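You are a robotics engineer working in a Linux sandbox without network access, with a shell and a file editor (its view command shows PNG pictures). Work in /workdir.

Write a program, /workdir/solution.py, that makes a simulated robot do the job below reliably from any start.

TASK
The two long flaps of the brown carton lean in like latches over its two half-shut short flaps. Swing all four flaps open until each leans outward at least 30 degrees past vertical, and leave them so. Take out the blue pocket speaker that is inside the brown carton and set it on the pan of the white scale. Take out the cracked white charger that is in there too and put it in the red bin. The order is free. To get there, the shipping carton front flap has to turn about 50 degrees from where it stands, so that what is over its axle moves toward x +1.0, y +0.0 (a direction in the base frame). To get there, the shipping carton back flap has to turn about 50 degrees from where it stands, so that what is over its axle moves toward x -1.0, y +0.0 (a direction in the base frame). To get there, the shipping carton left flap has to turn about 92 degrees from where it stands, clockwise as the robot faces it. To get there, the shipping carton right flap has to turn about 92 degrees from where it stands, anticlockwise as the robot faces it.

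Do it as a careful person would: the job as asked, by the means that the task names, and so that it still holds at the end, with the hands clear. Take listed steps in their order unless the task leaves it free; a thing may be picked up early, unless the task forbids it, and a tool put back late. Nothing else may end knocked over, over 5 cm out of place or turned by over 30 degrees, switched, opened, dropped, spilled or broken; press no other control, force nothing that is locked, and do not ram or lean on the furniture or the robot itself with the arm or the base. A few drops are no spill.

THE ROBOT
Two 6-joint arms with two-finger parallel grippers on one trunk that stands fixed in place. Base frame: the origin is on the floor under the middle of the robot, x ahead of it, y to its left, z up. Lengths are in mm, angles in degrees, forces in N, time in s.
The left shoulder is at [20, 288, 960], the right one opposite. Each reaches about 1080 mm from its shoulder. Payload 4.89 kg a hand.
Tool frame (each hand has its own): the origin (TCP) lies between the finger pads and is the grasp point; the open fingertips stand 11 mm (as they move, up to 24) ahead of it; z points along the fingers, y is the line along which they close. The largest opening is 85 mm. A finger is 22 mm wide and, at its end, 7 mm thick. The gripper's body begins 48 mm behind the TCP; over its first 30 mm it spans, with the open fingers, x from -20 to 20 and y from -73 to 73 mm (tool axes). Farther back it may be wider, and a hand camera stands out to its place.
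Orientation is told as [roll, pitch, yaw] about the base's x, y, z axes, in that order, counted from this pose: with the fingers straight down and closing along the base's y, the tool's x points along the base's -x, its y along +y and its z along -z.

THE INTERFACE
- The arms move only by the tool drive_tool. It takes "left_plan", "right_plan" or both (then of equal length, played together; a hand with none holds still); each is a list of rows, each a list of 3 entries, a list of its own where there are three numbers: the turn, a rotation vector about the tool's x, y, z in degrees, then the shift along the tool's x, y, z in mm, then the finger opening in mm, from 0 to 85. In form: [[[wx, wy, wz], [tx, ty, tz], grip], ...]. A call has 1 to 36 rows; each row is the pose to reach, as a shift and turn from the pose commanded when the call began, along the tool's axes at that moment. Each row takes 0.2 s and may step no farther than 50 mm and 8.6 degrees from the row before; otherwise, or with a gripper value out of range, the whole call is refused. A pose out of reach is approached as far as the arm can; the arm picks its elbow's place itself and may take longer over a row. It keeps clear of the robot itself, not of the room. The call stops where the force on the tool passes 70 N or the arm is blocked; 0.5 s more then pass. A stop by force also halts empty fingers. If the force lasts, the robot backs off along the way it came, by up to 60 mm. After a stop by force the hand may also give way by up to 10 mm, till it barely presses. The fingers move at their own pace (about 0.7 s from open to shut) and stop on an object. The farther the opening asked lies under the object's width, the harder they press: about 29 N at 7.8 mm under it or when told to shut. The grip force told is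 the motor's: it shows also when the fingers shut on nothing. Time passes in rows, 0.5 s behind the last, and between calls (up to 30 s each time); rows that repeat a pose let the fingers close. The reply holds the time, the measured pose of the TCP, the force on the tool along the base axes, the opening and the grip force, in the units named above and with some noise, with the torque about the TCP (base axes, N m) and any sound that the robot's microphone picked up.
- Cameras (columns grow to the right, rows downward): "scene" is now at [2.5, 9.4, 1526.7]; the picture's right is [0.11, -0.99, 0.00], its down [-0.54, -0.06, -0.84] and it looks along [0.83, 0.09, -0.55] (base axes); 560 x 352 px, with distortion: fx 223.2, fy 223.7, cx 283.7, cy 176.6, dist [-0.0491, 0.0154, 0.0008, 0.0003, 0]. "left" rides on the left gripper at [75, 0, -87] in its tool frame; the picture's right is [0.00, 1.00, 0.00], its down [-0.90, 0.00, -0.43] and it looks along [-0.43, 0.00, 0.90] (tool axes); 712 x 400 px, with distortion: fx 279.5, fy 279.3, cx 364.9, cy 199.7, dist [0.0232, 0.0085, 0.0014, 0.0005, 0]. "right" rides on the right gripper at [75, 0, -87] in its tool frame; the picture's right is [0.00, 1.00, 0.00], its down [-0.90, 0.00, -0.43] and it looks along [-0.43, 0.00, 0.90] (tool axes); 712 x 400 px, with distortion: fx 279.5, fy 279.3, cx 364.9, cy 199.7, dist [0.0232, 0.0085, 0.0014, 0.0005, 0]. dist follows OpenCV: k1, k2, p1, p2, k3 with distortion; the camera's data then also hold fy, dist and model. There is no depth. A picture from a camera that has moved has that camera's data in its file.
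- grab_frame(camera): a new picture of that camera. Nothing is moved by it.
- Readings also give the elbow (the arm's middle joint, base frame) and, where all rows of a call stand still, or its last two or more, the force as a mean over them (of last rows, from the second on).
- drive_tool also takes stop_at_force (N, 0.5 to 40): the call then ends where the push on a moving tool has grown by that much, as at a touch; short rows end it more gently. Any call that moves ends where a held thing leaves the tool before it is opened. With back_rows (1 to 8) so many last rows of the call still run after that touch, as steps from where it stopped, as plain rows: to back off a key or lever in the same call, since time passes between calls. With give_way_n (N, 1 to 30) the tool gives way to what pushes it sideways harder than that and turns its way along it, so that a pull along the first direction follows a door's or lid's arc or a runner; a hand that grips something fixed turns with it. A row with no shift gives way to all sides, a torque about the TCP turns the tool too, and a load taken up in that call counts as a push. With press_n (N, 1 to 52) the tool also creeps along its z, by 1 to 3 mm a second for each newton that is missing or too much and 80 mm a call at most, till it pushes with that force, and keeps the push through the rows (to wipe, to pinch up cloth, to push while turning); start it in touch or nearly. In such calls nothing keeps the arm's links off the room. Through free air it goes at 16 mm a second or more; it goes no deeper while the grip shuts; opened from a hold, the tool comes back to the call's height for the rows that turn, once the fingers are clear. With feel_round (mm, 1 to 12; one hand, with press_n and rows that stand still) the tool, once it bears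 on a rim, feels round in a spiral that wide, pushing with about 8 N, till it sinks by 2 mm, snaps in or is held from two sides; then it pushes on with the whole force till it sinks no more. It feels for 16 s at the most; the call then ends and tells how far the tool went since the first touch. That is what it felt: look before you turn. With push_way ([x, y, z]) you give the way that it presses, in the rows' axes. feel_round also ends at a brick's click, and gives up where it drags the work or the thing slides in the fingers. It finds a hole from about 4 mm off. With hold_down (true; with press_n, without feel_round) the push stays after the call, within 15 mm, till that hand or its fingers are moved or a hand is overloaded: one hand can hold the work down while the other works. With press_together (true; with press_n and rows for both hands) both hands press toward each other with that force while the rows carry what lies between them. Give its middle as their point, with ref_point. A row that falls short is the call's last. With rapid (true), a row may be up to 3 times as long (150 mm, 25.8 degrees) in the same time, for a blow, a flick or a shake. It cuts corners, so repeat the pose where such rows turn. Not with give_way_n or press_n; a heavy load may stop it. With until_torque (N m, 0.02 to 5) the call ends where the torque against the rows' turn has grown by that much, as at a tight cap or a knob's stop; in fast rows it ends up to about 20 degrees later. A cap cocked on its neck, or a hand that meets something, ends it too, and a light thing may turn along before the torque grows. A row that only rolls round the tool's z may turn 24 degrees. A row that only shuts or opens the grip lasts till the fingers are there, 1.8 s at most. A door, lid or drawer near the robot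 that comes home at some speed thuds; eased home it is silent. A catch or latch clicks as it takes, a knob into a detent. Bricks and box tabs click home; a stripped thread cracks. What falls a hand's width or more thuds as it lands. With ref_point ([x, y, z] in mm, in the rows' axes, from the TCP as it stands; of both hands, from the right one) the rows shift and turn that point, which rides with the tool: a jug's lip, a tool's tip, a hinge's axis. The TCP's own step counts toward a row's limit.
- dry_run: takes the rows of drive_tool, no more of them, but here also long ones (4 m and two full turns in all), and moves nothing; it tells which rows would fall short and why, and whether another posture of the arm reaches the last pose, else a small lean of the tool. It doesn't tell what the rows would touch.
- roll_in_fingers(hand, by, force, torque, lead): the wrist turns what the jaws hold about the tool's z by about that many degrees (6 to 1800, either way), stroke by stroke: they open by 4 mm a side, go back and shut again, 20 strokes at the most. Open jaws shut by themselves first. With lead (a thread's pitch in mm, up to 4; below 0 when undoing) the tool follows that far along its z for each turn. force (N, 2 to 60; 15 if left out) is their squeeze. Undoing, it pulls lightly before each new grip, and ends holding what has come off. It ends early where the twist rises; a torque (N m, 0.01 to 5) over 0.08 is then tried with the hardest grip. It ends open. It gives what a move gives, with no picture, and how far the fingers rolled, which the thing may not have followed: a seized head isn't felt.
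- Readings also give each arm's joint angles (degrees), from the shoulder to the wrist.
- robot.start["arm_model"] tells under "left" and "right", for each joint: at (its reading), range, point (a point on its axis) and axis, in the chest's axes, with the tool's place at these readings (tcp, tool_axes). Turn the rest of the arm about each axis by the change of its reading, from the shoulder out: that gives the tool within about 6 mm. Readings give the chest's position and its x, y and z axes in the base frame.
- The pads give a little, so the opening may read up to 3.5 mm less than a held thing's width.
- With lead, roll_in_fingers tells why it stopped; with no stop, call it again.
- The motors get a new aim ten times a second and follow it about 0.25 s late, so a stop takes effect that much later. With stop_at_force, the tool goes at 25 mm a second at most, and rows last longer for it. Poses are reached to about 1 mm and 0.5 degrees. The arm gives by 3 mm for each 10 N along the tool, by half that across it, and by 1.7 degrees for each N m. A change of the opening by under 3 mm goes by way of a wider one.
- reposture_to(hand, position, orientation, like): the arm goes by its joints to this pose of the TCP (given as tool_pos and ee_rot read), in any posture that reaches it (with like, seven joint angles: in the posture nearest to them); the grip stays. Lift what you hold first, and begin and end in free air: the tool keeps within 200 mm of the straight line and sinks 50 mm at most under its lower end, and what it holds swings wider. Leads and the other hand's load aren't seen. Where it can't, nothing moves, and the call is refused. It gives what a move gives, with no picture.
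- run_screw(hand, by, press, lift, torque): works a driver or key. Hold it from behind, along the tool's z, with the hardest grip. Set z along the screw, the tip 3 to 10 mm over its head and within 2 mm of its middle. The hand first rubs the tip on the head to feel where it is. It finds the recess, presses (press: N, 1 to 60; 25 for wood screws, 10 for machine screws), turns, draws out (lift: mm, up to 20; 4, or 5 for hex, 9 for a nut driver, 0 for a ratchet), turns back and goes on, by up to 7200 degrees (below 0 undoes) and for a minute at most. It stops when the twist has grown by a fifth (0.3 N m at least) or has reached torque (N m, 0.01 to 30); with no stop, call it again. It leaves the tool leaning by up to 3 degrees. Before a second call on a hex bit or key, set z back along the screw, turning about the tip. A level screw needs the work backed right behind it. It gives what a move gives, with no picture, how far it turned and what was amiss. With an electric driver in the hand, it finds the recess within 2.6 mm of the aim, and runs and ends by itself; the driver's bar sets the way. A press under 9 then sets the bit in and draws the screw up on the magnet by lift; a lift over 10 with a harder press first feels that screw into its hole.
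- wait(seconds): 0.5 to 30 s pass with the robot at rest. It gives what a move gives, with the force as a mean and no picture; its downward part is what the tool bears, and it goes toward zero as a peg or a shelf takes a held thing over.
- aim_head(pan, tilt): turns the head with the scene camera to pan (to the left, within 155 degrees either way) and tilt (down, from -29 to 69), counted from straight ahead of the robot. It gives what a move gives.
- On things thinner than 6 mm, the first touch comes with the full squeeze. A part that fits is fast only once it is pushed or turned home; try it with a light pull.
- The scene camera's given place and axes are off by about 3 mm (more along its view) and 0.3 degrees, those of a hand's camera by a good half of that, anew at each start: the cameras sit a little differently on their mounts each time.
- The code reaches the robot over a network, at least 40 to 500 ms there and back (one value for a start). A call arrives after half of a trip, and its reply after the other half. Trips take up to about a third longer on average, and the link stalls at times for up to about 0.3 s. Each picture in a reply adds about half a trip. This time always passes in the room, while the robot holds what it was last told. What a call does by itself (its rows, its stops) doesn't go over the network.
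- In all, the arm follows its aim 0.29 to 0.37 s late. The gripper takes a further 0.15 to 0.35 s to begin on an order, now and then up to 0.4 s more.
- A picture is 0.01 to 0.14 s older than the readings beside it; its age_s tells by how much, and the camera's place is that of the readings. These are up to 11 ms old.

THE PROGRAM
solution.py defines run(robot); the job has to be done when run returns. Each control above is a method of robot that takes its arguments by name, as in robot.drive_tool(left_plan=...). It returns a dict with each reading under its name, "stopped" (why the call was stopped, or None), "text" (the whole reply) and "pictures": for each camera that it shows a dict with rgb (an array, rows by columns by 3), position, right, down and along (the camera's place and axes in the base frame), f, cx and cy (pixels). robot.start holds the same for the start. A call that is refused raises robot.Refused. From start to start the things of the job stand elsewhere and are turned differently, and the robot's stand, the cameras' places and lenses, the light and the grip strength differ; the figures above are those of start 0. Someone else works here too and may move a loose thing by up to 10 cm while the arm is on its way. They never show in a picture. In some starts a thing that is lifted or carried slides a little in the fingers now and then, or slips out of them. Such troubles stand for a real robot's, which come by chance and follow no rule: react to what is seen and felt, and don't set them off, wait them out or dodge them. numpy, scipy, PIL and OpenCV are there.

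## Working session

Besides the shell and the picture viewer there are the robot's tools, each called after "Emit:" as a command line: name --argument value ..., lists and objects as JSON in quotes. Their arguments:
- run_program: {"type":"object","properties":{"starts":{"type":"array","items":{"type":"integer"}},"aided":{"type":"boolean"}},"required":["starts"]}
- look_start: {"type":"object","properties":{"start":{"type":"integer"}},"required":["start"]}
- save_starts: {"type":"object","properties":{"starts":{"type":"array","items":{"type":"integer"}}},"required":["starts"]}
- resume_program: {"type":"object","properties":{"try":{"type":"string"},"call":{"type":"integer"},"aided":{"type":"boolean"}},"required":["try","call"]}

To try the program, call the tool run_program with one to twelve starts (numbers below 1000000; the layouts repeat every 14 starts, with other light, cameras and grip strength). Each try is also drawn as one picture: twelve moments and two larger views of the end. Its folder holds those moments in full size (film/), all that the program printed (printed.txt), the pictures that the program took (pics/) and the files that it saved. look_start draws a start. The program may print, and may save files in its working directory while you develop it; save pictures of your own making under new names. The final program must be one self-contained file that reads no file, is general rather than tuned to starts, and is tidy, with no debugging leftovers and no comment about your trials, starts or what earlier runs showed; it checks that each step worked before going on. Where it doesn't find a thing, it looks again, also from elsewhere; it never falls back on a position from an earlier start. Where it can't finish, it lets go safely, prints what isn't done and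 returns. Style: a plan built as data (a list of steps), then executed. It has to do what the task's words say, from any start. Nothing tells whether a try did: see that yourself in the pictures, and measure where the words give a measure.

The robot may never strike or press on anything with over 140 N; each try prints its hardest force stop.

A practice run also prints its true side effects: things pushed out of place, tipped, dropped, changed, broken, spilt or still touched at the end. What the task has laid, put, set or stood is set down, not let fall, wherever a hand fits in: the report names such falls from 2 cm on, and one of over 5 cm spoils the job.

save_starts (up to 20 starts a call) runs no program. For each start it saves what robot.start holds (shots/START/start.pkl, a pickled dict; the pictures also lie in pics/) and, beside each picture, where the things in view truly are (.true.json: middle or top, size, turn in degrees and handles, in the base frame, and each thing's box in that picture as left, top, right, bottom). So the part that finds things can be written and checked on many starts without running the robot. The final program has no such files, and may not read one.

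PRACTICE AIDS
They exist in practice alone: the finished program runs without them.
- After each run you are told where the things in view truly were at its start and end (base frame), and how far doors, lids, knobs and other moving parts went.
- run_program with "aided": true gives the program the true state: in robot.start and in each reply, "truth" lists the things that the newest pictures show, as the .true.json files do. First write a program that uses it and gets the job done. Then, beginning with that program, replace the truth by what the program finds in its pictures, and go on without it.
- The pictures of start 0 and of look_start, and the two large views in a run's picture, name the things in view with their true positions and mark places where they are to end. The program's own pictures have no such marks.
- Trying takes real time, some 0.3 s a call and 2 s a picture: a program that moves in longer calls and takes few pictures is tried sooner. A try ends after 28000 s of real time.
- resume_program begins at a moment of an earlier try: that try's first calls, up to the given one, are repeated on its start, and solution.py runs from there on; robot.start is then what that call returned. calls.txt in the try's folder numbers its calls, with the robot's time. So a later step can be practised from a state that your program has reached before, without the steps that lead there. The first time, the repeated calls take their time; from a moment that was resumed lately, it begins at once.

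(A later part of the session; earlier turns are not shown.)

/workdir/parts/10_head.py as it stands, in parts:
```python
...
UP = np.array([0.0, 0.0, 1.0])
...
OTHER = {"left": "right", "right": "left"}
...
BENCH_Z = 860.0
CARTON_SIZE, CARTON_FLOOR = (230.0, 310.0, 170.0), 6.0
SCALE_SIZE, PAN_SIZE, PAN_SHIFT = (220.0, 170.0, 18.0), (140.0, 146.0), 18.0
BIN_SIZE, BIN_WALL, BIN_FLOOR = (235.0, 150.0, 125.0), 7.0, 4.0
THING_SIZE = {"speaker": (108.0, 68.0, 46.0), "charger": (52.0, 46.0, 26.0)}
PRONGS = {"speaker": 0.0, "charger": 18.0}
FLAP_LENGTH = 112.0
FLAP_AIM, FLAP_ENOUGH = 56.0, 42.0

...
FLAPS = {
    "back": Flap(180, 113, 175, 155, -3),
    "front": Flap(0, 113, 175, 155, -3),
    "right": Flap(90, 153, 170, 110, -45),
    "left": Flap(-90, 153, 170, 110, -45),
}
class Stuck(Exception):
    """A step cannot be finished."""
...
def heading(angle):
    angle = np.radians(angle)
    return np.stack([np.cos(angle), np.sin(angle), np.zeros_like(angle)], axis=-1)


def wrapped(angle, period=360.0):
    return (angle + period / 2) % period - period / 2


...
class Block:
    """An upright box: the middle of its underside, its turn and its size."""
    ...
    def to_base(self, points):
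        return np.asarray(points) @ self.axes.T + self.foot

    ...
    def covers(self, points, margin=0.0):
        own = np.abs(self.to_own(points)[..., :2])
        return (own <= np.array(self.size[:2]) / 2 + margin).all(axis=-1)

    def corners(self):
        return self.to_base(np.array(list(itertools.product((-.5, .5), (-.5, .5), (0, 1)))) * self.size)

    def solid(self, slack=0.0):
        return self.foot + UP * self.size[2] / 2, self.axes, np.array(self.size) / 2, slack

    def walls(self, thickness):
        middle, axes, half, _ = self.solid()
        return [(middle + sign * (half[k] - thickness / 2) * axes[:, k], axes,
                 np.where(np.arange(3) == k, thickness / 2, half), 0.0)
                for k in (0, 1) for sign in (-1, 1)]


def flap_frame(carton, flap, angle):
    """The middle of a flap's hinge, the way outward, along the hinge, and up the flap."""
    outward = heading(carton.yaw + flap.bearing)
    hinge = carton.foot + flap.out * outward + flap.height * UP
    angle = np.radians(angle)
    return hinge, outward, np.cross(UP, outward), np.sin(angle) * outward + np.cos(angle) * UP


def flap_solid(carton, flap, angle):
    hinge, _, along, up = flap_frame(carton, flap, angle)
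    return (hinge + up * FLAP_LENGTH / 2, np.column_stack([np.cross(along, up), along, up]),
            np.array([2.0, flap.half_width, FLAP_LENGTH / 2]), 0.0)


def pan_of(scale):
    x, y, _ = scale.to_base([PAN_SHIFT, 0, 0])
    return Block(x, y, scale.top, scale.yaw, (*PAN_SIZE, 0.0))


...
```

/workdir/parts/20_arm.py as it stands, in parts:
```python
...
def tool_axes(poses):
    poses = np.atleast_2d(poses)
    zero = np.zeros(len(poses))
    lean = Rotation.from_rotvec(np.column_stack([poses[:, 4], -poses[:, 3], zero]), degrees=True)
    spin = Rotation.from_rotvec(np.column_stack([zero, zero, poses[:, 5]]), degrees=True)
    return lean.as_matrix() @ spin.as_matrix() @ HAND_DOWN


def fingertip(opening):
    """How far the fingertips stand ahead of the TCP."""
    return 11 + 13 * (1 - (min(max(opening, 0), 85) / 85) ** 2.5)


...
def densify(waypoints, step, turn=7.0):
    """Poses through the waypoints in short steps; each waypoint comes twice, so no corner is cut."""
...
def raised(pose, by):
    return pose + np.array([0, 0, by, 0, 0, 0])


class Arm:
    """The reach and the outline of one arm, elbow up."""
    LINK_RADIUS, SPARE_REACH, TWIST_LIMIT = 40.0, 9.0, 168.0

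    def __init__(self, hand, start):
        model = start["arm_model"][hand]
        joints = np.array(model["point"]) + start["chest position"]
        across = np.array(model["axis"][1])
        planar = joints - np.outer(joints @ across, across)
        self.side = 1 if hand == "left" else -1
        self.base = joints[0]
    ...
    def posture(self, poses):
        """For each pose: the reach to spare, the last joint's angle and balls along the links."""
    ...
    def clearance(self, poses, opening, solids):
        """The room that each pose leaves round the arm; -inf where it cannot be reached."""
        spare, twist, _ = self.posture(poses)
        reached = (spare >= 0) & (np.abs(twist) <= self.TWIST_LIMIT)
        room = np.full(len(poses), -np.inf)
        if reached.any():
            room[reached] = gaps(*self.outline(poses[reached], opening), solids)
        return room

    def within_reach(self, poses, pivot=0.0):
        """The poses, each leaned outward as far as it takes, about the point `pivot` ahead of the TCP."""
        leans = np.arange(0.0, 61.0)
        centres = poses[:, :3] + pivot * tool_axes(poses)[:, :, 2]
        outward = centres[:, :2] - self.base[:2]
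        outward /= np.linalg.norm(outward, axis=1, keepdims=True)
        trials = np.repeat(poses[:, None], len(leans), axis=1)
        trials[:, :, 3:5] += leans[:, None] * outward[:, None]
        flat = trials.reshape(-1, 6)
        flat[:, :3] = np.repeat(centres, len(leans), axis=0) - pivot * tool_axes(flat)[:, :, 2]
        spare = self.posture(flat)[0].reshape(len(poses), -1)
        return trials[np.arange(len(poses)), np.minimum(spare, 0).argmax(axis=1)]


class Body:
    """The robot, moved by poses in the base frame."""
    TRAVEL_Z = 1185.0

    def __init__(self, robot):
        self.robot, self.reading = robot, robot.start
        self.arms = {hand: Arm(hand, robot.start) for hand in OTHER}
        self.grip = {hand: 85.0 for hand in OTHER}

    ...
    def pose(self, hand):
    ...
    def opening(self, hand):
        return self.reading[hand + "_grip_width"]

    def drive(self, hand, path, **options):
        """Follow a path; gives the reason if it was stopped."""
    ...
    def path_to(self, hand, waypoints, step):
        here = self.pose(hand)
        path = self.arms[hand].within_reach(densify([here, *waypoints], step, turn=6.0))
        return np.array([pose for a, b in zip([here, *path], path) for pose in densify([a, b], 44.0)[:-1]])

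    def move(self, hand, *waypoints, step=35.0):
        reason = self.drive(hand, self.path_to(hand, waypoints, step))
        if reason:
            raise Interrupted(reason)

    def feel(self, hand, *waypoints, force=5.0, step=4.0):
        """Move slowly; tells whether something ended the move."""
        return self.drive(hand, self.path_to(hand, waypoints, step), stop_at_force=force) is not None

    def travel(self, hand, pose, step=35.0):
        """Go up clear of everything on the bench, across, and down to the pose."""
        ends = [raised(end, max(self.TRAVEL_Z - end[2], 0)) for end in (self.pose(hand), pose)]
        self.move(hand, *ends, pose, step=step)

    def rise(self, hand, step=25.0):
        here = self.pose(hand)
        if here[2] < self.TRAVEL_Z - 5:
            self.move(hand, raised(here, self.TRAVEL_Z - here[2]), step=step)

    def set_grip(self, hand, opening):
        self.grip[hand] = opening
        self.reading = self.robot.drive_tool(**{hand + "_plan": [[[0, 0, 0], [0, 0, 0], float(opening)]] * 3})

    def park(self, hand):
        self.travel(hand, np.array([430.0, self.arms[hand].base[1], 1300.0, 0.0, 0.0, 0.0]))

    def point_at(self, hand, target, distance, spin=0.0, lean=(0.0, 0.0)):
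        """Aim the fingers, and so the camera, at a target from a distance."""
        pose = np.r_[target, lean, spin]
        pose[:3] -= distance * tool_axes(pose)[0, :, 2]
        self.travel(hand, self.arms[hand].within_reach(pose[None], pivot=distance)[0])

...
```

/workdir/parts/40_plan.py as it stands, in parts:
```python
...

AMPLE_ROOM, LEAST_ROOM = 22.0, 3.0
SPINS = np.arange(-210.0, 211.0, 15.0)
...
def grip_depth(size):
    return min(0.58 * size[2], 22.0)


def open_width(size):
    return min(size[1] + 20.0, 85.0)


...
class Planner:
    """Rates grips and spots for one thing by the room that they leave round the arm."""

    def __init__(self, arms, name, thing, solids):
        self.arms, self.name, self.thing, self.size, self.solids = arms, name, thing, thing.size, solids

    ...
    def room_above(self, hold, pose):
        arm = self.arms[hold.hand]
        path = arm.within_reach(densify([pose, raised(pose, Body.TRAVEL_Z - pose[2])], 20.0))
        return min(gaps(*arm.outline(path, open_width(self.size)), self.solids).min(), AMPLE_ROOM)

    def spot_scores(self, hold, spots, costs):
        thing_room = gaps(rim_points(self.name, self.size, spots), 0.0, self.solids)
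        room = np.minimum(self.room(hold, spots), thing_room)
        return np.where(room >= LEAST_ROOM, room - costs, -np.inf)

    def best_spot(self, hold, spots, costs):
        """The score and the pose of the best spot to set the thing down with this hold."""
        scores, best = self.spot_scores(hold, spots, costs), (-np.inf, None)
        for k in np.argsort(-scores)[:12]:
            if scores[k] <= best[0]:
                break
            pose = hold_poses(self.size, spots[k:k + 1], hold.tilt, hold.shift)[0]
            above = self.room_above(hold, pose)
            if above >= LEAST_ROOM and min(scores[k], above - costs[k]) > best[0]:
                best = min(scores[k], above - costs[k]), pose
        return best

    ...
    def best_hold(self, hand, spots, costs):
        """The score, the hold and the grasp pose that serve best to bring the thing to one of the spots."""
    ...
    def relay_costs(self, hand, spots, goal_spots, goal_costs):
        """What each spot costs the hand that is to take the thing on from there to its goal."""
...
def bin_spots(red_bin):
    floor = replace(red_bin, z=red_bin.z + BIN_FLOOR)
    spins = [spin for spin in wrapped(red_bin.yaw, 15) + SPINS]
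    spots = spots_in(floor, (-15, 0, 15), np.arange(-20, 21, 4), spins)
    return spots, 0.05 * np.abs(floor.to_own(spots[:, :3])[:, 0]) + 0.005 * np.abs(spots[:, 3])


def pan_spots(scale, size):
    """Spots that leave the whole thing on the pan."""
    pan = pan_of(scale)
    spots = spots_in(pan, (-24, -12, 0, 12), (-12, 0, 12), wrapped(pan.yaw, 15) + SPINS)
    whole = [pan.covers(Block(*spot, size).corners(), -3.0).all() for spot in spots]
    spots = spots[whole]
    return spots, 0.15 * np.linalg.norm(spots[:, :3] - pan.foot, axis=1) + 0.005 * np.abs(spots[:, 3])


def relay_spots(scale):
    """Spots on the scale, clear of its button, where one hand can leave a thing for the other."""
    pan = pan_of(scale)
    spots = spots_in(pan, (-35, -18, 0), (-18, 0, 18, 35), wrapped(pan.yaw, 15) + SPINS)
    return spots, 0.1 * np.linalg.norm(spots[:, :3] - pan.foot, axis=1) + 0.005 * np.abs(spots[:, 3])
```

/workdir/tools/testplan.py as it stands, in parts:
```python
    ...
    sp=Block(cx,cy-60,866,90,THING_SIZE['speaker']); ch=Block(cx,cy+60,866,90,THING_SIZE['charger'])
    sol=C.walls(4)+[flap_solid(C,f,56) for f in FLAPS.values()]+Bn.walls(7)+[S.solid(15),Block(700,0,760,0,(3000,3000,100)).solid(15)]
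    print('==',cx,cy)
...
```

```bash
cd /workdir; python3 - <<'E'
import re
s=open('parts/20_arm.py').read()
a=s.index('    def within_reach'); b=s.index('class Body')
s=s[:a]+'''    def first_reached(self, trials, spare):
        """Of each row of trial poses, the first with that much reach to spare."""
        short = self.posture(trials.reshape(-1, 6))[0].reshape(trials.shape[:2]) - spare
        return trials[np.arange(len(trials)), np.minimum(short, 0).argmax(axis=1)]

    def drawn_in(self, poses):
        """The poses, each drawn back toward the robot as far as it takes to reach it."""
        poses = poses.copy()
        short = self.posture(poses)[0] < 0
        if short.any():
            back = np.outer(np.arange(0.0, 300.0, 1.5), [1, 0, 0, 0, 0, 0])
            poses[short] = self.first_reached(poses[short, None] - back, 0.0)
        return poses

    def leaned(self, pose, pivot):
        """The pose, leaned outward about the point `pivot` ahead of the TCP until it is well in reach."""
        centre = pose[:3] + pivot * tool_axes(pose)[0, :, 2]
        outward = centre[:2] - self.base[:2]
        trials = np.repeat(pose[None], 61, axis=0)
        trials[:, 3:5] += np.outer(np.arange(61.0), outward / np.linalg.norm(outward))
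        trials[:, :3] = centre - pivot * tool_axes(trials)[:, :, 2]
        return self.first_reached(trials[None], 15.0)[0]


'''+s[b:]
s=s.replace("40.0, 9.0, 168.0","40.0, 5.0, 168.0").replace("reached = (spare >= 0) &","reached = (spare >= 3) &")
s=s.replace("self.arms[hand].within_reach(densify([here, *waypoints], step, turn=6.0))","self.arms[hand].drawn_in(densify([here, *waypoints], step, turn=6.0))")
s=s.replace("self.arms[hand].within_reach(pose[None], pivot=distance)[0]","self.arms[hand].leaned(pose, distance)")
open('parts/20_arm.py','w').write(s)
s=open('parts/40_plan.py').read()
s=s.replace("arm.within_reach(","arm.drawn_in(").replace("(-35, -18, 0), (-18, 0, 18, 35)","(-48, -30, -10), (-10, 15, 38)")
s=s.replace("min(0.58 * size[2], 22.0)","min(0.54 * size[2], 20.0)")
open('parts/40_plan.py','w').write(s)
s=open('parts/10_head.py').read()
s=s.replace("56.0, 42.0","57.0, 42.0")
open('parts/10_head.py','w').write(s)
E
sed -i 's/flap_solid(C,f,56)/flap_solid(C,f,57)/' tools/testplan.py; python3 tools/testplan.py | sed 's/np.float64//g'
```

```text
== 750 179
direct [-inf, (5.753999786376952)] 0.5
relay 33 Hold(hand='left', tilt=(-5.0), shift=0.0) [750. 238. 899.   0.   5.  90.] 13 [-48.  37.  33.   0.   5.  90.] 19.842369079589844 2.5
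  bin 30 Hold(hand='right', tilt=(-5.0), shift=0.0) [ 716. -134.  911.    0.    5.   90.] 12 [ 0. 13. 37.] -90.0 1.3
spk 37 Hold(hand='left', tilt=(5.0), shift=-24.0) [750. 144. 909.  -0.  -5.  90.] 20 [-17.  17.  43.   4.  -4. 135.] 21.553354263305664 1.8
== 831 250
direct [-inf, -inf] 0.7
relay 29 Hold(hand='left', tilt=(-5.0), shift=0.0) [831. 309. 899.   0.   5.  90.] 9 [-49.  16.  33.   4.  -2. -30.] 16.516063690185547 2.7
  bin 30 Hold(hand='right', tilt=(-5.0), shift=0.0) [798. -86. 911.  -4.   2. 150.] 12 [-0. 13. 37.] -90.0 1.1
spk 28 Hold(hand='left', tilt=(-10.0), shift=24.0) [831. 215. 908.   0. -10. -90.] 11 [-37.  12.  42.  10.   0.   0.] 15.487598419189453 1.3
== 850 243
direct [-inf, -inf] 0.6
relay 20 Hold(hand='left', tilt=(-10.0), shift=0.0) [850. 301. 899.   0.  10.  90.] 1 [-50.  16.  33.   9.  -5. -30.] 12.690540313720703 2.3
  bin 30 Hold(hand='right', tilt=(-5.0), shift=0.0) [817. -93. 911.  -4.   2. 150.] 12 [  0. -13.  37.] 90.0 0.6
spk 18 Hold(hand='left', tilt=(-10.0), shift=24.0) [850. 208. 908.   0. -10. -90.] 1 [-22.  25.  42.   9.  -5. -30.] 4.535484313964844 0.5
== 850 359
direct [-inf, -inf] 0.3
relay 38 Hold(hand='left', tilt=(5.0), shift=0.0) [850. 420. 899.  -0.  -5.  90.] 18 [-29.  16.  33.  -3.  -4.  60.] 22.0 1.0
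  bin 32 Hold(hand='right', tilt=(-5.0), shift=0.0) [833.  23. 911.   3.   4.  60.] 12 [  0. -13.  37.] 90.0 0.6
spk 40 Hold(hand='left', tilt=(-5.0), shift=0.0) [850. 300. 909.   0.  -5. -90.] 20 [-13.   0.  43.   5.   0.   0.] 22.0 0.5
== 682 250
direct [(25.46901847839355), -inf] 0.3
relay 40 Hold(hand='left', tilt=(0.0), shift=0.0) [682. 310. 899.  -0.   0.  90.] 20 [-10. -10.  33.   0.   0.   0.] 22.0 1.0
  bin 33 Hold(hand='right', tilt=(-5.0), shift=0.0) [ 685. -110.  911.    5.    0.    0.] 12 [-0. 13. 37.] -90.0 0.5
spk 42 Hold(hand='left', tilt=(0.0), shift=0.0) [682. 190. 909.   0.   0. -90.] 22 [ 0.  0. 43.  0.  0.  0.] 22.0 0.6
== 750 216
direct [-inf, -inf] 0.3
relay 38 Hold(hand='left', tilt=(-5.0), shift=0.0) [750. 275. 899.   0.   5.  90.] 18 [-30.  14.  33.   1.   5.  75.] 22.0 1.2
  bin 32 Hold(hand='right', tilt=(-5.0), shift=0.0) [ 734. -120.  911.    1.    5.   75.] 12 [-0. 13. 37.] -90.0 0.6
spk 41 Hold(hand='left', tilt=(5.0), shift=0.0) [750. 155. 909.  -0.   5. -90.] 21 [ -0.   0.  43.   4.  -4. 135.] 22.0 0.6
== 800 340
direct [(23.258962783813473), -inf] 0.3
relay 40 Hold(hand='left', tilt=(5.0), shift=0.0) [800. 401. 899.  -0.  -5.  90.] 20 [-9. -9. 33. -4. -2. 30.] 22.0 1.9
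  bin 33 Hold(hand='right', tilt=(-5.0), shift=0.0) [803. -21. 911.   4.   2.  30.] 12 [  0. -13.  37.] 90.0 0.6
spk 42 Hold(hand='left', tilt=(0.0), shift=0.0) [800. 280. 909.   0.   0. -90.] 22 [ 0.  0. 43.  0.  0.  0.] 22.0 0.4
```

```bash
cd /workdir; python3 - <<'E'
s=open('parts/40_plan.py').read()
s=s.replace("AMPLE_ROOM, LEAST_ROOM = 22.0, 3.0","AMPLE_ROOM, GOOD_ROOM, TIGHT_ROOM = 22.0, 9.0, 3.0")
s=s.replace('''name, thing, solids):
        self.arms, self.name, self.thing, self.size, self.solids = arms, name, thing, thing.size, solids''','''name, thing, solids, least):
        self.arms, self.name, self.thing, self.size = arms, name, thing, thing.size
        self.solids, self.least = solids, least''')
s=s.replace("LEAST_ROOM","self.least")
s=s.replace('''def relay_spots(scale):''','''def relay_spots(scale, size):''')
s=s.replace('''wrapped(pan.yaw, 15) + SPINS)
    return spots, 0.1 *''','''wrapped(pan.yaw, 15) + SPINS)
    button = scale.to_base(SCALE_BUTTON)
    spots = spots[[not Block(*spot, size).covers(button, 30.0) for spot in spots]]
    return spots, 0.1 *''')
s=s.replace('''"""The score and the pose of the best spot to set the thing down with this hold."""
        scores, best = self.spot_scores(hold, spots, costs), (-np.inf, None)''','''"""The score of the best spot to set the thing down with this hold, the hand's pose and the spot."""
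        scores, best = self.spot_scores(hold, spots, costs), (-np.inf, None, None)''')
s=s.replace("best = min(scores[k], above - costs[k]), pose","best = min(scores[k], above - costs[k]), pose, spots[k]")
open('parts/40_plan.py','w').write(s)
s=open('parts/10_head.py').read()
s=s.replace("BIN_SIZE,","SCALE_BUTTON = (-86.0, -55.0, 18.0)\nBIN_SIZE,",1)
open('parts/10_head.py','w').write(s)
E
cat > parts/50_job.py <<'E'
# ---------------------------------------------------------------- the job

class Job:
    """What is known of the bench, and the steps of the plan."""

    def __init__(self, robot):
        self.body = Body(robot)
        self.carton = self.scale = self.bin = None
        self.flaps = {name: flap.ajar for name, flap in FLAPS.items()}
        self.things = {}
        self.at_work = None

    def solids(self, but=None):
        """Everything that an arm has to keep clear of; surfaces to stand things on get some slack."""
        bench = Block(self.carton.x, 0, BENCH_Z - 100, 0, (3000, 3000, 100))
        solids = [bench.solid(15), self.scale.solid(15), *self.carton.walls(4), *self.bin.walls(BIN_WALL)]
        solids += [flap_solid(self.carton, FLAPS[name], angle) for name, angle in self.flaps.items()]
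        return solids + [thing.solid() for name, thing in self.things.items() if name != but]

    def use(self, hand):
        """Give the space over the bench to this hand."""
        if self.at_work == OTHER[hand]:
            self.body.park(self.at_work)
        self.at_work = hand

    def look(self, hand, target, distance, spin=0.0, lean=(0.0, 0.0)):
        self.use(hand)
        self.body.point_at(hand, np.asarray(target, float), distance, spin, lean)
        if self.body.grip[hand] < 85:
            self.body.set_grip(hand, 85.0)
        return self.body.view(hand)

    # ------------------------------------------------------------ finding the carton, the scale and the bin

    def survey(self):
        for hand in OTHER:
            self.body.park(hand)
        view = self.body.view("scene")
        self.carton = find_carton(view, self.flaps)
        self.scale, self.bin = find_scale(view), find_bin(view)
        self.look_at_goals()
        self.look_at_carton(0.0)

    def look_at_goals(self):
        view = self.look("right", (self.scale.foot + self.bin.foot) / 2, 400.0)
        self.scale, self.bin = find_scale(view, self.scale), find_bin(view, self.bin)

    def look_at_carton(self, spin):
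        view = self.look("left", self.carton.foot + 150 * UP, 260.0, self.carton.yaw + spin)
        self.carton = find_carton(view, self.flaps, self.carton)
        return view

    # ------------------------------------------------------------ the flaps

    def open_flaps(self, *names):
        for _ in range(3):
            for name in names:
                if self.flaps[name] < FLAP_ENOUGH:
                    self.push_flap(name)
            self.measure_flaps(names)
            if all(self.flaps[name] >= FLAP_ENOUGH for name in names):
                return
        raise Stuck("the flaps do not stay open")

    def measure_flaps(self, names):
        view = self.look_at_carton(-90.0 if FLAPS[names[0]].bearing % 180 == 0 else 0.0)
        for name in names:
            self.flaps[name] = flap_angle(view, self.carton, self.flaps, name)

    def push_flap(self, name):
        """Dip the shut fingers in behind the flap's edge and sweep it outward along its arc."""
        self.use("left")
        flap, arm = FLAPS[name], self.body.arms["left"]
        spin = self.carton.yaw + (0.0 if flap.bearing % 180 == 0 else -90.0)

        def pushing(angle, lean):
            hinge, outward, _, up = flap_frame(self.carton, flap, angle)
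            corner = hinge + (FLAP_LENGTH * up - 28 * UP if angle < 0 else (FLAP_LENGTH - 28) * up)
            corner += 2 * np.cross(np.cross(outward, UP), up)
            pose = np.r_[corner, lean * heading(self.carton.yaw)[:2], spin]
            axes = tool_axes(pose)[0]
            pose[:3] -= 11 * np.sign(axes[:, 0] @ outward) * axes[:, 0] + fingertip(0) * axes[:, 2]
            return pose

        angles = np.linspace(min(self.flaps[name], flap.ajar), FLAP_AIM, 24)
        for lean in range(0, 50, 5):
            sweep = np.array([pushing(angle, lean) for angle in angles])
            if arm.posture(sweep)[0].min() > 25:
                break
        inward = np.r_[-heading(self.carton.yaw + flap.bearing), 0, 0, 0]
        entry = sweep[0] + 28 * inward
        self.body.grip["left"] = 0.0
        self.body.travel("left", raised(entry, 55))
        if not self.body.feel("left", entry, force=6.0, step=5.0):
            self.body.drive("left", np.vstack([densify([entry, sweep[0]], 8.0), sweep, sweep[-1:]]), stop_at_force=6.0)
            self.flaps[name] = FLAP_AIM
        self.body.move("left", raised(self.body.pose("left"), 35) + 10 * inward)

    # ------------------------------------------------------------ the things

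    def hand_for(self, point):
        return "left" if point[1] > (self.carton.y + self.scale.y) / 2 else "right"

    def locate(self, name):
        known = self.things.get(name)
        target = known.foot if known else self.carton.foot
        hand = self.hand_for(target)
        view = self.look(hand, target, 330.0, self.carton.yaw - 90.0 if hand == "left" else 0.0)
        for other in THING_SIZE:
            thing = find_thing(view, other, self)
            if thing:
                self.things[other] = thing

    def arrived(self, name, goal):
        thing = self.things[name]
        if goal == "bin":
            return bool(self.bin.covers(thing.foot, -15.0))
        return bool(pan_of(self.scale).covers(thing.corners(), 6.0).all())

    def spots(self, planner, goal, hand, relay):
        spots, costs = bin_spots(self.bin) if goal == "bin" else pan_spots(self.scale, planner.size)
        if not relay:
            return spots, costs
        between, between_costs = relay_spots(self.scale, planner.size)
        return between, between_costs + planner.relay_costs(OTHER[hand], between, spots, costs)

    def choose(self, name, goal):
        """The hold and the grasp pose for the next move, and whether it ends with the other hand's taking over."""
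        thing = self.things[name]
        first = self.hand_for(thing.foot)
        routes = [(first, False), (OTHER[first], False)]
        if not self.scale.covers(thing.foot):
            routes.append((first, True))
        for least in (GOOD_ROOM, TIGHT_ROOM):
            planner = Planner(self.body.arms, name, thing, self.solids(but=name), least)
            for hand, relay in routes:
                _, hold, grasp = planner.best_hold(hand, *self.spots(planner, goal, hand, relay))
                if hold:
                    return hold, grasp, relay
        raise Stuck(f"there is no room to take the {name}")

    def bring(self, name, goal):
        for _ in range(8):
            self.locate(name)
            if self.arrived(name, goal):
                return
            hold, grasp, relay = self.choose(name, goal)
            print("choose", name, hold, grasp.round(), relay)
            try:
                if self.pick_up(name, hold, grasp):
                    self.set_down(name, goal, hold, relay)
            except Interrupted as reason:
                print("interrupted", reason)
                self.things[name] = replace(self.things[name], **dict(zip("xy", self.body.pose(hold.hand))))
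                self.body.set_grip(hold.hand, open_width(self.things[name].size))
                self.body.rise(hold.hand)
        raise Stuck(f"the {name} did not get there")

    def pick_up(self, name, hold, grasp):
        body, hand, thing = self.body, hold.hand, self.things[name]
        self.use(hand)
        body.grip[hand] = open_width(thing.size)
        body.travel(hand, raised(grasp, 110))
        seen = find_thing(body.view(hand), name, self)
        body.move(hand, raised(grasp, 50), step=20.0)
        seen = find_thing(body.view(hand), name, self)
        if seen is None or np.linalg.norm(seen.foot - thing.foot) > 8:
            body.rise(hand)
            return False
        if body.feel(hand, grasp, step=5.0):
            body.rise(hand)
            return False
        body.set_grip(hand, 0.0)
        print("gripped", body.opening(hand), body.reading[hand + "_grip_force"])
        body.rise(hand)
        return True

    def set_down(self, name, goal, hold, relay):
        body, hand, thing = self.body, hold.hand, self.things[name]
        for least in (GOOD_ROOM, TIGHT_ROOM):
            planner = Planner(body.arms, name, thing, self.solids(but=name), least)
            _, pose, spot = planner.best_spot(hold, *self.spots(planner, goal, hand, relay))
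            if pose is not None:
                break
        print("place", pose.round())
        body.travel(hand, raised(pose, 170), step=25.0)
        for camera in ("scene", hand):
            body.view(camera)
        body.move(hand, raised(pose, 25), step=20.0)
        touched = body.feel(hand, raised(pose, -8), force=4.0, step=2.5)
        print("touched", touched, body.reading["stopped"], body.pose(hand) - pose, body.reading[hand + "_ft_force"])
        body.set_grip(hand, open_width(thing.size))
        self.things[name] = Block(*spot, thing.size)
        body.rise(hand)

    def clear_hands(self):
        for hand in OTHER:
            self.body.park(hand)


PLAN = [
    ("find the carton, the scale and the bin", Job.survey, ()),
    ("open the long flaps", Job.open_flaps, ("back", "front")),
    ("open the short flaps", Job.open_flaps, ("right", "left")),
    ("put the charger in the bin", Job.bring, ("charger", "bin")),
    ("set the speaker on the scale", Job.bring, ("speaker", "scale")),
    ("clear the hands", Job.clear_hands, ()),
]


def run(robot):
    job = Job(robot)
    for words, step, arguments in PLAN:
        step(job, *arguments)
E
cat > parts/30_truth.py <<'E'
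class View:
    def __init__(self, picture, outlines): self.picture=picture; self.truth=dict(TRUTH); self.now=NOW[0]
TRUTH={}; NOW=[[]]
def _t(n,key='centre'): return TRUTH.get((n,key))
def find_carton(view,flaps,guess=None):
    p=_t('shipping carton back flap')['pivot']; return Block(p[0]+113,p[1],860,0,CARTON_SIZE)
def flap_angle(view,carton,flaps,name): return _t(f'shipping carton {name} flap')['now']
def find_scale(view,guess=None):
    p=_t('parcel scale pan','top'); return Block(p['top'][0]-18,p['top'][1],860,p['yaw']+90,SCALE_SIZE)
def find_bin(view,guess=None):
    p=_t('reject bin','top') or _t('reject bin')
    if p is None: s=find_scale(view); return Block(s.x-50,s.y-280,860,0,BIN_SIZE)
    c=p.get('top') or p['centre']; return Block(c[0],c[1],860,p['yaw']+90,BIN_SIZE)
def find_thing(view,name,job):
    p=_t({'speaker':'pocket speaker','charger':'cracked wall charger'}[name])
    if p is None: return None
    c=np.array(p['centre'])+heading(p['yaw']+90)*PRONGS[name]/2
    return Block(c[0],c[1],p['foot_top_z'][0],p['yaw']+90,THING_SIZE[name])
E
cat > parts/90_dev.py <<'E'


# ---- development wrapper
import pickle as _pk, sys as _sys, traceback as _tb, time as _tm
_run=run
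class _Rec:
    def __init__(s,r): s.r=r; s.start=r.start; s.shots=[]; s.n=0; s.last=r.start; s.note(r.start)
    def note(s,d):
        if 'TRUTH' in globals():
            for t in d.get('truth') or []: TRUTH[(t['name'],'top' if 'top' in t else 'centre')]=t
    def __getattr__(s,k):
        def call(**kw):
            d=getattr(s.r,k)(**kw); s.n+=1; s.note(d)
            f=_sys._getframe(1); names=[]
            while f and len(names)<5: names.append(f.f_code.co_name); f=f.f_back
            if k=='grab_frame':
                s.shots.append(dict(call=s.n,cam=kw['camera'],pic=d['pictures'][kw['camera']],truth=d.get('truth'),by=names,reading={a:b for a,b in s.last.items() if a not in('pictures','truth','arm_model')}))
            elif 'time' in d:
                s.last=d; h='left' if 'left_plan' in kw else 'right'
                print(' ',s.n,d['time'],'/'.join(names[1:4]),h,d[h+'_tool_pos'],d[h+'_ee_rot'],'F',d[h+'_ft_force'],'g',d[h+'_grip_width'],d['stopped'] or '',[l for l in d['text'].split('\n') if 'sound' in l or 'hear' in l or 'short' in l] or '')
            return d
        return call
def run(robot):
    r=_Rec(robot)
    try: _run(r)
    finally:
        _pk.dump(dict(start={k:v for k,v in robot.start.items() if k!='pictures'},shots=r.shots),open('shots.pkl','wb')); print('cpu',round(_tm.process_time(),1))
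E
cat parts/10_head.py parts/20_arm.py parts/30_truth.py parts/40_plan.py parts/50_job.py parts/90_dev.py > solution.py; python3 -c "import solution"
```

```text
(no output)
```

Emit:
run_program --starts '[4]' --aided true

```text
start 4: the program ran to its end; ended at 371 s after 125 calls; force stops 0; side effects: none; picture: runs/004_start4/film.png
truly, at the start (base frame, mm): shipping carton front flap middle [960.0, 243.0, 1091.0], turned to -3.1 degrees (shut -90.0, open 60.0); shipping carton back flap middle [740.0, 243.0, 1091.0], turned to -3.1 degrees (shut -90.0, open 60.0); shipping carton left flap middle [850.0, 130.0, 1070.0], turned to -45.3 degrees (shut -90.0, open 60.0); shipping carton right flap middle [850.0, 356.0, 1070.0], turned to -45.3 degrees (shut -90.0, open 60.0); parcel scale pan top [864.0, -107.0, 878.0], turned -90.0 degrees
truly, at the end (base frame, mm): shipping carton front flap middle [1011.0, 243.0, 1063.0], turned to 60.0 degrees (shut -90.0, open 60.0); shipping carton back flap middle [690.0, 243.0, 1065.0], turned to 57.6 degrees (shut -90.0, open 60.0); shipping carton left flap middle [850.0, 42.0, 1060.0], turned to 58.1 degrees (shut -90.0, open 60.0); shipping carton right flap middle [850.0, 444.0, 1061.0], turned to 57.4 degrees (shut -90.0, open 60.0); pocket speaker middle [865.0, -107.0, 901.0], turned 90.0 degrees; cracked wall charger middle [780.0, -379.0, 877.0], turned -168.0 degrees; reject bin top [784.0, -398.0, 864.0], turned 102.0 degrees
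truly, parts that move: shipping carton front flap turns from -90 (shut) to 60 (open) degrees: -3.1 at the start, -3.1 to 60 on the way, 60 at the end; shipping carton back flap turns from -90 (shut) to 60 (open) degrees: -3.1 at the start, -3.1 to 57.6 on the way, 57.6 at the end; shipping carton left flap turns from -90 (shut) to 60 (open) degrees: -45.3 at the start, -45.7 to 58.1 on the way, 58.1 at the end; shipping carton right flap turns from -90 (shut) to 60 (open) degrees: -45.3 at the start, -45.5 to 57.4 on the way, 57.4 at the end; parcel scale tare button slides from 0 (shut) to 2 (open) mm: -0 at the start, -0 to -0 on the way, -0 at the end; rechargeable fan vanes turns from 0 (shut) to 180 (open) degrees: 0 at the start, 0 to 0 on the way, 0 at the end; rechargeable fan speed dial turns from 0 (shut) to 120 (open) degrees: 0 at the start, 0 to 0 on the way, 0 at the end; gum remover bottle trigger turns from 0 (shut) to 20 (open) degrees: -0 at the start, -0 to -0 on the way, -0 at the end
-5.87294583e-02 -1.77635684e-15
  1.77635684e-15 -1.42108547e-14] [-0.5, -0.1, -1.4]
  103 312.5 set_down/bring/run left [802.0, -95.6, 920.4] [0.0, 10.0, 120.0] F [0.1, -0.1, 1.7] g 85.2  
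  104 315.9 move/rise/set_down left [706.2, -96.4, 1184.1] [0.0, 10.0, 120.0] F [0.1, -0.1, 0.3] g 85.2  
  105 322.2 move/travel/park left [427.1, 423.1, 1297.7] [-0.1, 0.2, 0.2] F [0.6, 0.4, 0.0] g 85.2  
  106 326.9 move/travel/point_at right [777.6, -132.0, 1207.1] [2.6, -6.3, -0.3] F [0.0, -0.3, 0.6] g 85.1  
choose speaker Hold(hand='right', tilt=np.float64(0.0), shift=0.0) [ 815. -118.  921.    0.    0.  -60.] False
  108 333.0 move/travel/pick_up right [815.8, -117.0, 1028.2] [0.3, 0.1, -59.7] F [0.1, 0.1, -0.1] g 85.1  
  110 335.2 move/pick_up/bring right [815.4, -119.8, 969.9] [0.1, -0.3, -60.1] F [-0.1, -0.1, 0.4] g 85.1  
  112 338.7 feel/pick_up/bring right [815.3, -117.2, 922.7] [-0.4, -0.1, -60.1] F [-0.5, -1.0, 0.2] g 85.1  
  113 340.9 pick_up/bring/run right [815.3, -117.2, 922.9] [-0.4, -0.1, -60.1] F [-1.0, 0.0, -0.3] g 67.9  
gripped 67.9 21.9
  114 344.3 move/rise/pick_up right [771.1, -118.9, 1185.1] [-0.4, 0.0, -60.1] F [-0.5, -1.2, -1.4] g 67.9  
place [ 864. -107.  921.    0.    0.    0.]
  115 349.0 move/travel/set_down right [831.2, -106.4, 1090.3] [0.1, -0.2, -0.3] F [-0.6, -0.5, -2.0] g 67.9  
  118 352.6 move/set_down/bring right [863.7, -106.9, 945.3] [0.1, 0.0, 0.3] F [0.1, 0.1, -2.3] g 67.9  
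  119 355.8 feel/set_down/bring right [864.5, -106.9, 923.2] [0.1, -0.1, 0.3] F [0.6, 0.2, -1.1] g 67.9 stopped in row 12 (right hand): the force on the tool changed by as much as was asked; the commanded pose now lies on the row's line, as far along as the tool got 
touched True stopped in row 12 (right hand): the force on the tool changed by as much as was asked; the commanded pose now lies on the row's line, as far along as the tool got [0.5        0.1        2.64163423 0.09947493 0.10052228 0.30008727] [0.6, 0.2, -1.1]
  120 357.9 set_down/bring/run right [864.6, -106.9, 923.4] [0.1, 0.0, 0.3] F [-0.5, 0.3, 0.2] g 85.0  
  121 361.3 move/rise/set_down right [767.6, -106.0, 1185.5] [0.1, -0.1, 0.3] F [-0.8, -0.5, 0.8] g 85.0  
  122 363.6 move/travel/point_at right [804.0, -130.1, 1200.6] [3.9, -9.9, -0.5] F [0.3, 0.3, 0.0] g 85.0  
  124 366.1 move/travel/park left [429.6, 420.3, 1300.2] [-0.1, 0.2, 0.2] F [-0.6, 0.0, 0.0] g 85.2  
  125 370.8 move/travel/park right [431.8, -420.4, 1300.3] [0.2, -0.4, 0.1] F [0.4, 0.1, -0.6] g 85.0  
cpu 11.5
```

```bash
cd /workdir; d=$(ls -d runs/* | tail -1); echo $d; cut -c1-210 $d/printed.txt | tail -52
```

```text
runs/004_start4
  73 230.9 feel/pick_up/bring right [845.3, -153.8, 910.8] [-0.3, -5.2, -31.1] F [0.4, 0.3, 0.6] g 66.1  
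  74 233.0 pick_up/bring/run right [845.3, -153.9, 911.0] [-0.3, -5.2, -31.1] F [-0.2, -0.3, -0.3] g 45.9  
gripped 45.9 21.8
  75 236.3 move/rise/pick_up right [808.0, -152.3, 1183.6] [-0.3, -5.2, -31.1] F [0.1, -0.3, -0.9] g 45.9  
place [ 781. -385.  897.    1.   -5.  -78.]
  76 241.2 move/travel/set_down right [779.0, -385.9, 1067.3] [-0.1, -4.9, -77.9] F [-0.8, 0.2, -0.3] g 45.9  
  79 244.8 move/set_down/bring right [781.4, -386.0, 923.2] [-0.1, -4.9, -77.9] F [0.1, 0.3, -1.1] g 45.9  
  80 248.2 feel/set_down/bring right [781.8, -385.8, 897.0] [-0.1, -5.0, -77.9] F [0.8, 0.1, 0.1] g 45.9 stopped in row 13 (right hand): the force on the tool changed by as much as was asked; the commanded pose
touched True stopped in row 13 (right hand): the force on the tool changed by as much as was asked; the commanded pose now lies on the row's line, as far along as the tool got [ 0.55187629 -0.74656007 -0.105189
  81 250.3 set_down/bring/run right [781.8, -385.8, 897.0] [-0.1, -5.0, -77.9] F [-0.4, 1.7, -0.2] g 66.2  
  82 253.8 move/rise/set_down right [779.1, -385.7, 1184.1] [0.0, -5.0, -78.4] F [0.7, -0.3, -0.8] g 65.8  
  83 258.5 move/travel/point_at right [783.6, -385.0, 1194.1] [0.1, -0.2, 0.0] F [0.0, -0.5, 0.2] g 66.6  
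  84 260.4 look/locate/bring right [783.5, -385.0, 1194.2] [0.1, -0.3, 0.0] F [0.5, 0.8, 0.3] g 85.1  
  86 264.9 move/travel/park right [430.5, -419.4, 1302.1] [-0.3, 0.1, 0.1] F [0.7, 0.5, 0.1] g 85.1  
  87 270.2 move/travel/point_at left [812.2, 195.9, 1193.3] [6.7, -1.9, -90.1] F [-0.4, 0.5, 0.0] g 66.3  
  88 272.1 look/locate/bring left [812.2, 195.9, 1193.3] [6.7, -1.9, -90.1] F [0.8, 0.4, 0.2] g 85.1  
choose speaker Hold(hand='left', tilt=np.float64(10.0), shift=-24.0) [850. 208. 908.  -0. -10.  90.] True
  90 283.7 move/travel/pick_up left [841.1, 208.4, 1151.3] [0.3, 10.0, 89.9] F [-0.9, 1.1, -0.2] g 85.1  
  91 285.6 move/travel/pick_up left [850.6, 205.4, 1018.9] [-0.4, 9.9, 90.3] F [-0.5, -0.2, 0.2] g 85.1  
  93 288.1 move/pick_up/bring left [849.4, 207.9, 958.9] [0.1, 10.0, 89.9] F [-0.1, -0.2, 0.9] g 85.1  
  95 291.9 feel/pick_up/bring left [849.0, 208.8, 907.9] [0.1, 10.0, 89.9] F [-0.1, -0.2, 0.0] g 85.1  
  96 293.8 pick_up/bring/run left [848.9, 208.7, 908.3] [0.1, 10.2, 89.8] F [0.4, -1.3, 0.2] g 68.0  
gripped 68.0 21.9
  97 297.3 move/rise/pick_up left [817.4, 208.2, 1185.7] [0.0, 10.2, 89.9] F [-1.2, -0.6, -1.7] g 68.0  
place [803. -95. 920.   5.  -9. 120.]
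  98 303.4 move/travel/set_down left [772.9, -94.0, 1090.4] [0.0, 10.0, 120.0] F [0.6, -1.2, -1.8] g 68.0  
  101 307.0 move/set_down/bring left [803.9, -95.3, 945.8] [0.0, 9.9, 120.0] F [0.1, -0.7, -2.4] g 68.0  
  102 310.6 feel/set_down/bring left [801.9, -95.6, 920.4] [0.0, 10.0, 120.0] F [-0.5, -0.1, -1.4] g 68.0 stopped in row 13 (left hand): the force on the tool changed by as much as was asked; the commanded pose
touched True stopped in row 13 (left hand): the force on the tool changed by as much as was asked; the commanded pose now lies on the row's line, as far along as the tool got [-1.53057587e+00 -3.70881219e-01 -5
  1.77635684e-15 -1.42108547e-14] [-0.5, -0.1, -1.4]
  103 312.5 set_down/bring/run left [802.0, -95.6, 920.4] [0.0, 10.0, 120.0] F [0.1, -0.1, 1.7] g 85.2  
  104 315.9 move/rise/set_down left [706.2, -96.4, 1184.1] [0.0, 10.0, 120.0] F [0.1, -0.1, 0.3] g 85.2  
  105 322.2 move/travel/park left [427.1, 423.1, 1297.7] [-0.1, 0.2, 0.2] F [0.6, 0.4, 0.0] g 85.2  
  106 326.9 move/travel/point_at right [777.6, -132.0, 1207.1] [2.6, -6.3, -0.3] F [0.0, -0.3, 0.6] g 85.1  
choose speaker Hold(hand='right', tilt=np.float64(0.0), shift=0.0) [ 815. -118.  921.    0.    0.  -60.] False
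  108 333.0 move/travel/pick_up right [815.8, -117.0, 1028.2] [0.3, 0.1, -59.7] F [0.1, 0.1, -0.1] g 85.1  
  110 335.2 move/pick_up/bring right [815.4, -119.8, 969.9] [0.1, -0.3, -60.1] F [-0.1, -0.1, 0.4] g 85.1  
  112 338.7 feel/pick_up/bring right [815.3, -117.2, 922.7] [-0.4, -0.1, -60.1] F [-0.5, -1.0, 0.2] g 85.1  
  113 340.9 pick_up/bring/run right [815.3, -117.2, 922.9] [-0.4, -0.1, -60.1] F [-1.0, 0.0, -0.3] g 67.9  
gripped 67.9 21.9
  114 344.3 move/rise/pick_up right [771.1, -118.9, 1185.1] [-0.4, 0.0, -60.1] F [-0.5, -1.2, -1.4] g 67.9  
place [ 864. -107.  921.    0.    0.    0.]
  115 349.0 move/travel/set_down right [831.2, -106.4, 1090.3] [0.1, -0.2, -0.3] F [-0.6, -0.5, -2.0] g 67.9  
  118 352.6 move/set_down/bring right [863.7, -106.9, 945.3] [0.1, 0.0, 0.3] F [0.1, 0.1, -2.3] g 67.9  
  119 355.8 feel/set_down/bring right [864.5, -106.9, 923.2] [0.1, -0.1, 0.3] F [0.6, 0.2, -1.1] g 67.9 stopped in row 12 (right hand): the force on the tool changed by as much as was asked; the commanded pose 
touched True stopped in row 12 (right hand): the force on the tool changed by as much as was asked; the commanded pose now lies on the row's line, as far along as the tool got [0.5        0.1        2.64163423 
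  120 357.9 set_down/bring/run right [864.6, -106.9, 923.4] [0.1, 0.0, 0.3] F [-0.5, 0.3, 0.2] g 85.0  
  121 361.3 move/rise/set_down right [767.6, -106.0, 1185.5] [0.1, -0.1, 0.3] F [-0.8, -0.5, 0.8] g 85.0  
  122 363.6 move/travel/point_at right [804.0, -130.1, 1200.6] [3.9, -9.9, -0.5] F [0.3, 0.3, 0.0] g 85.0  
  124 366.1 move/travel/park left [429.6, 420.3, 1300.2] [-0.1, 0.2, 0.2] F [-0.6, 0.0, 0.0] g 85.2  
  125 370.8 move/travel/park right [431.8, -420.4, 1300.3] [0.2, -0.4, 0.1] F [0.4, 0.1, -0.6] g 85.0  
cpu 11.5
```

```bash
cd /workdir; cat > tools/sheet.py <<'E'
import sys,pickle,cv2,numpy as np
def sheet(ims,cols=4,w=445,h=250,out='view/a.png'):
    t=[]
    for lab,im in ims:
        im=cv2.resize(im,(w,h),interpolation=cv2.INTER_AREA); cv2.putText(im,lab,(3,14),0,.45,(0,255,255),1); t.append(im)
    while len(t)%cols: t.append(t[0]*0)
    cv2.imwrite('/workdir/'+out,np.vstack([np.hstack(t[i:i+cols]) for i in range(0,len(t),cols)]))
if __name__=='__main__':
    S=pickle.load(open(sys.argv[1]+'/shots.pkl','rb'))['shots']
    idx=[int(a) for a in sys.argv[2:]] or range(len(S))
    big=len(idx)<=6
    sheet([(f"{i} c{S[i]['call']} {S[i]['cam']} {S[i]['by'][1]}",S[i]['pic']['rgb'][...,::-1].copy()) for i in idx],*((2,712,400) if big else (4,400,225)))
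E
python3 tools/sheet.py runs/004_start4; python3 -c "
import pickle
for s in pickle.load(open('runs/004_start4/shots.pkl','rb'))['shots']:
    print(s['call'],[(t['name'][16:21],t['now']) for t in s['truth'] if 'flap' in t['name']])
" | head -14
```

```text
3 [('front', -3.1), ('back ', -3.1), ('left ', -45.3), ('right', -45.3)]
5 [('front', -3.1), ('back ', -3.1), ('left ', -45.3), ('right', -45.3)]
8 [('front', -3.1), ('back ', -3.1), ('left ', -45.3), ('right', -45.3)]
19 [('front', 59.6), ('back ', 57.0), ('left ', -45.5), ('right', -45.5)]
30 [('front', 60.0), ('back ', 57.5), ('left ', 58.0), ('right', 57.3)]
32 [('front', 60.0), ('back ', 57.5), ('left ', 58.0), ('right', 57.3)]
35 [('front', 60.0), ('back ', 57.5), ('left ', 58.0), ('right', 57.3)]
37 [('front', 60.0), ('back ', 57.5), ('left ', 58.0), ('right', 57.3)]
42 [('front', 60.0), ('back ', 57.5), ('left ', 58.0), ('right', 57.4)]
43 [('front', 60.0), ('back ', 57.5), ('left ', 58.0), ('right', 57.4)]
50 [('front', 60.0), ('back ', 57.5), ('left ', 58.0), ('right', 57.4)]
52 [('front', 60.0), ('back ', 57.5), ('left ', 58.0), ('right', 57.4)]
54 [('front', 60.0), ('back ', 57.5), ('left ', 58.0), ('right', 57.4)]
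60 [('front', 60.0), ('back ', 57.5), ('left ', 58.0), ('right', 57.4)]
```

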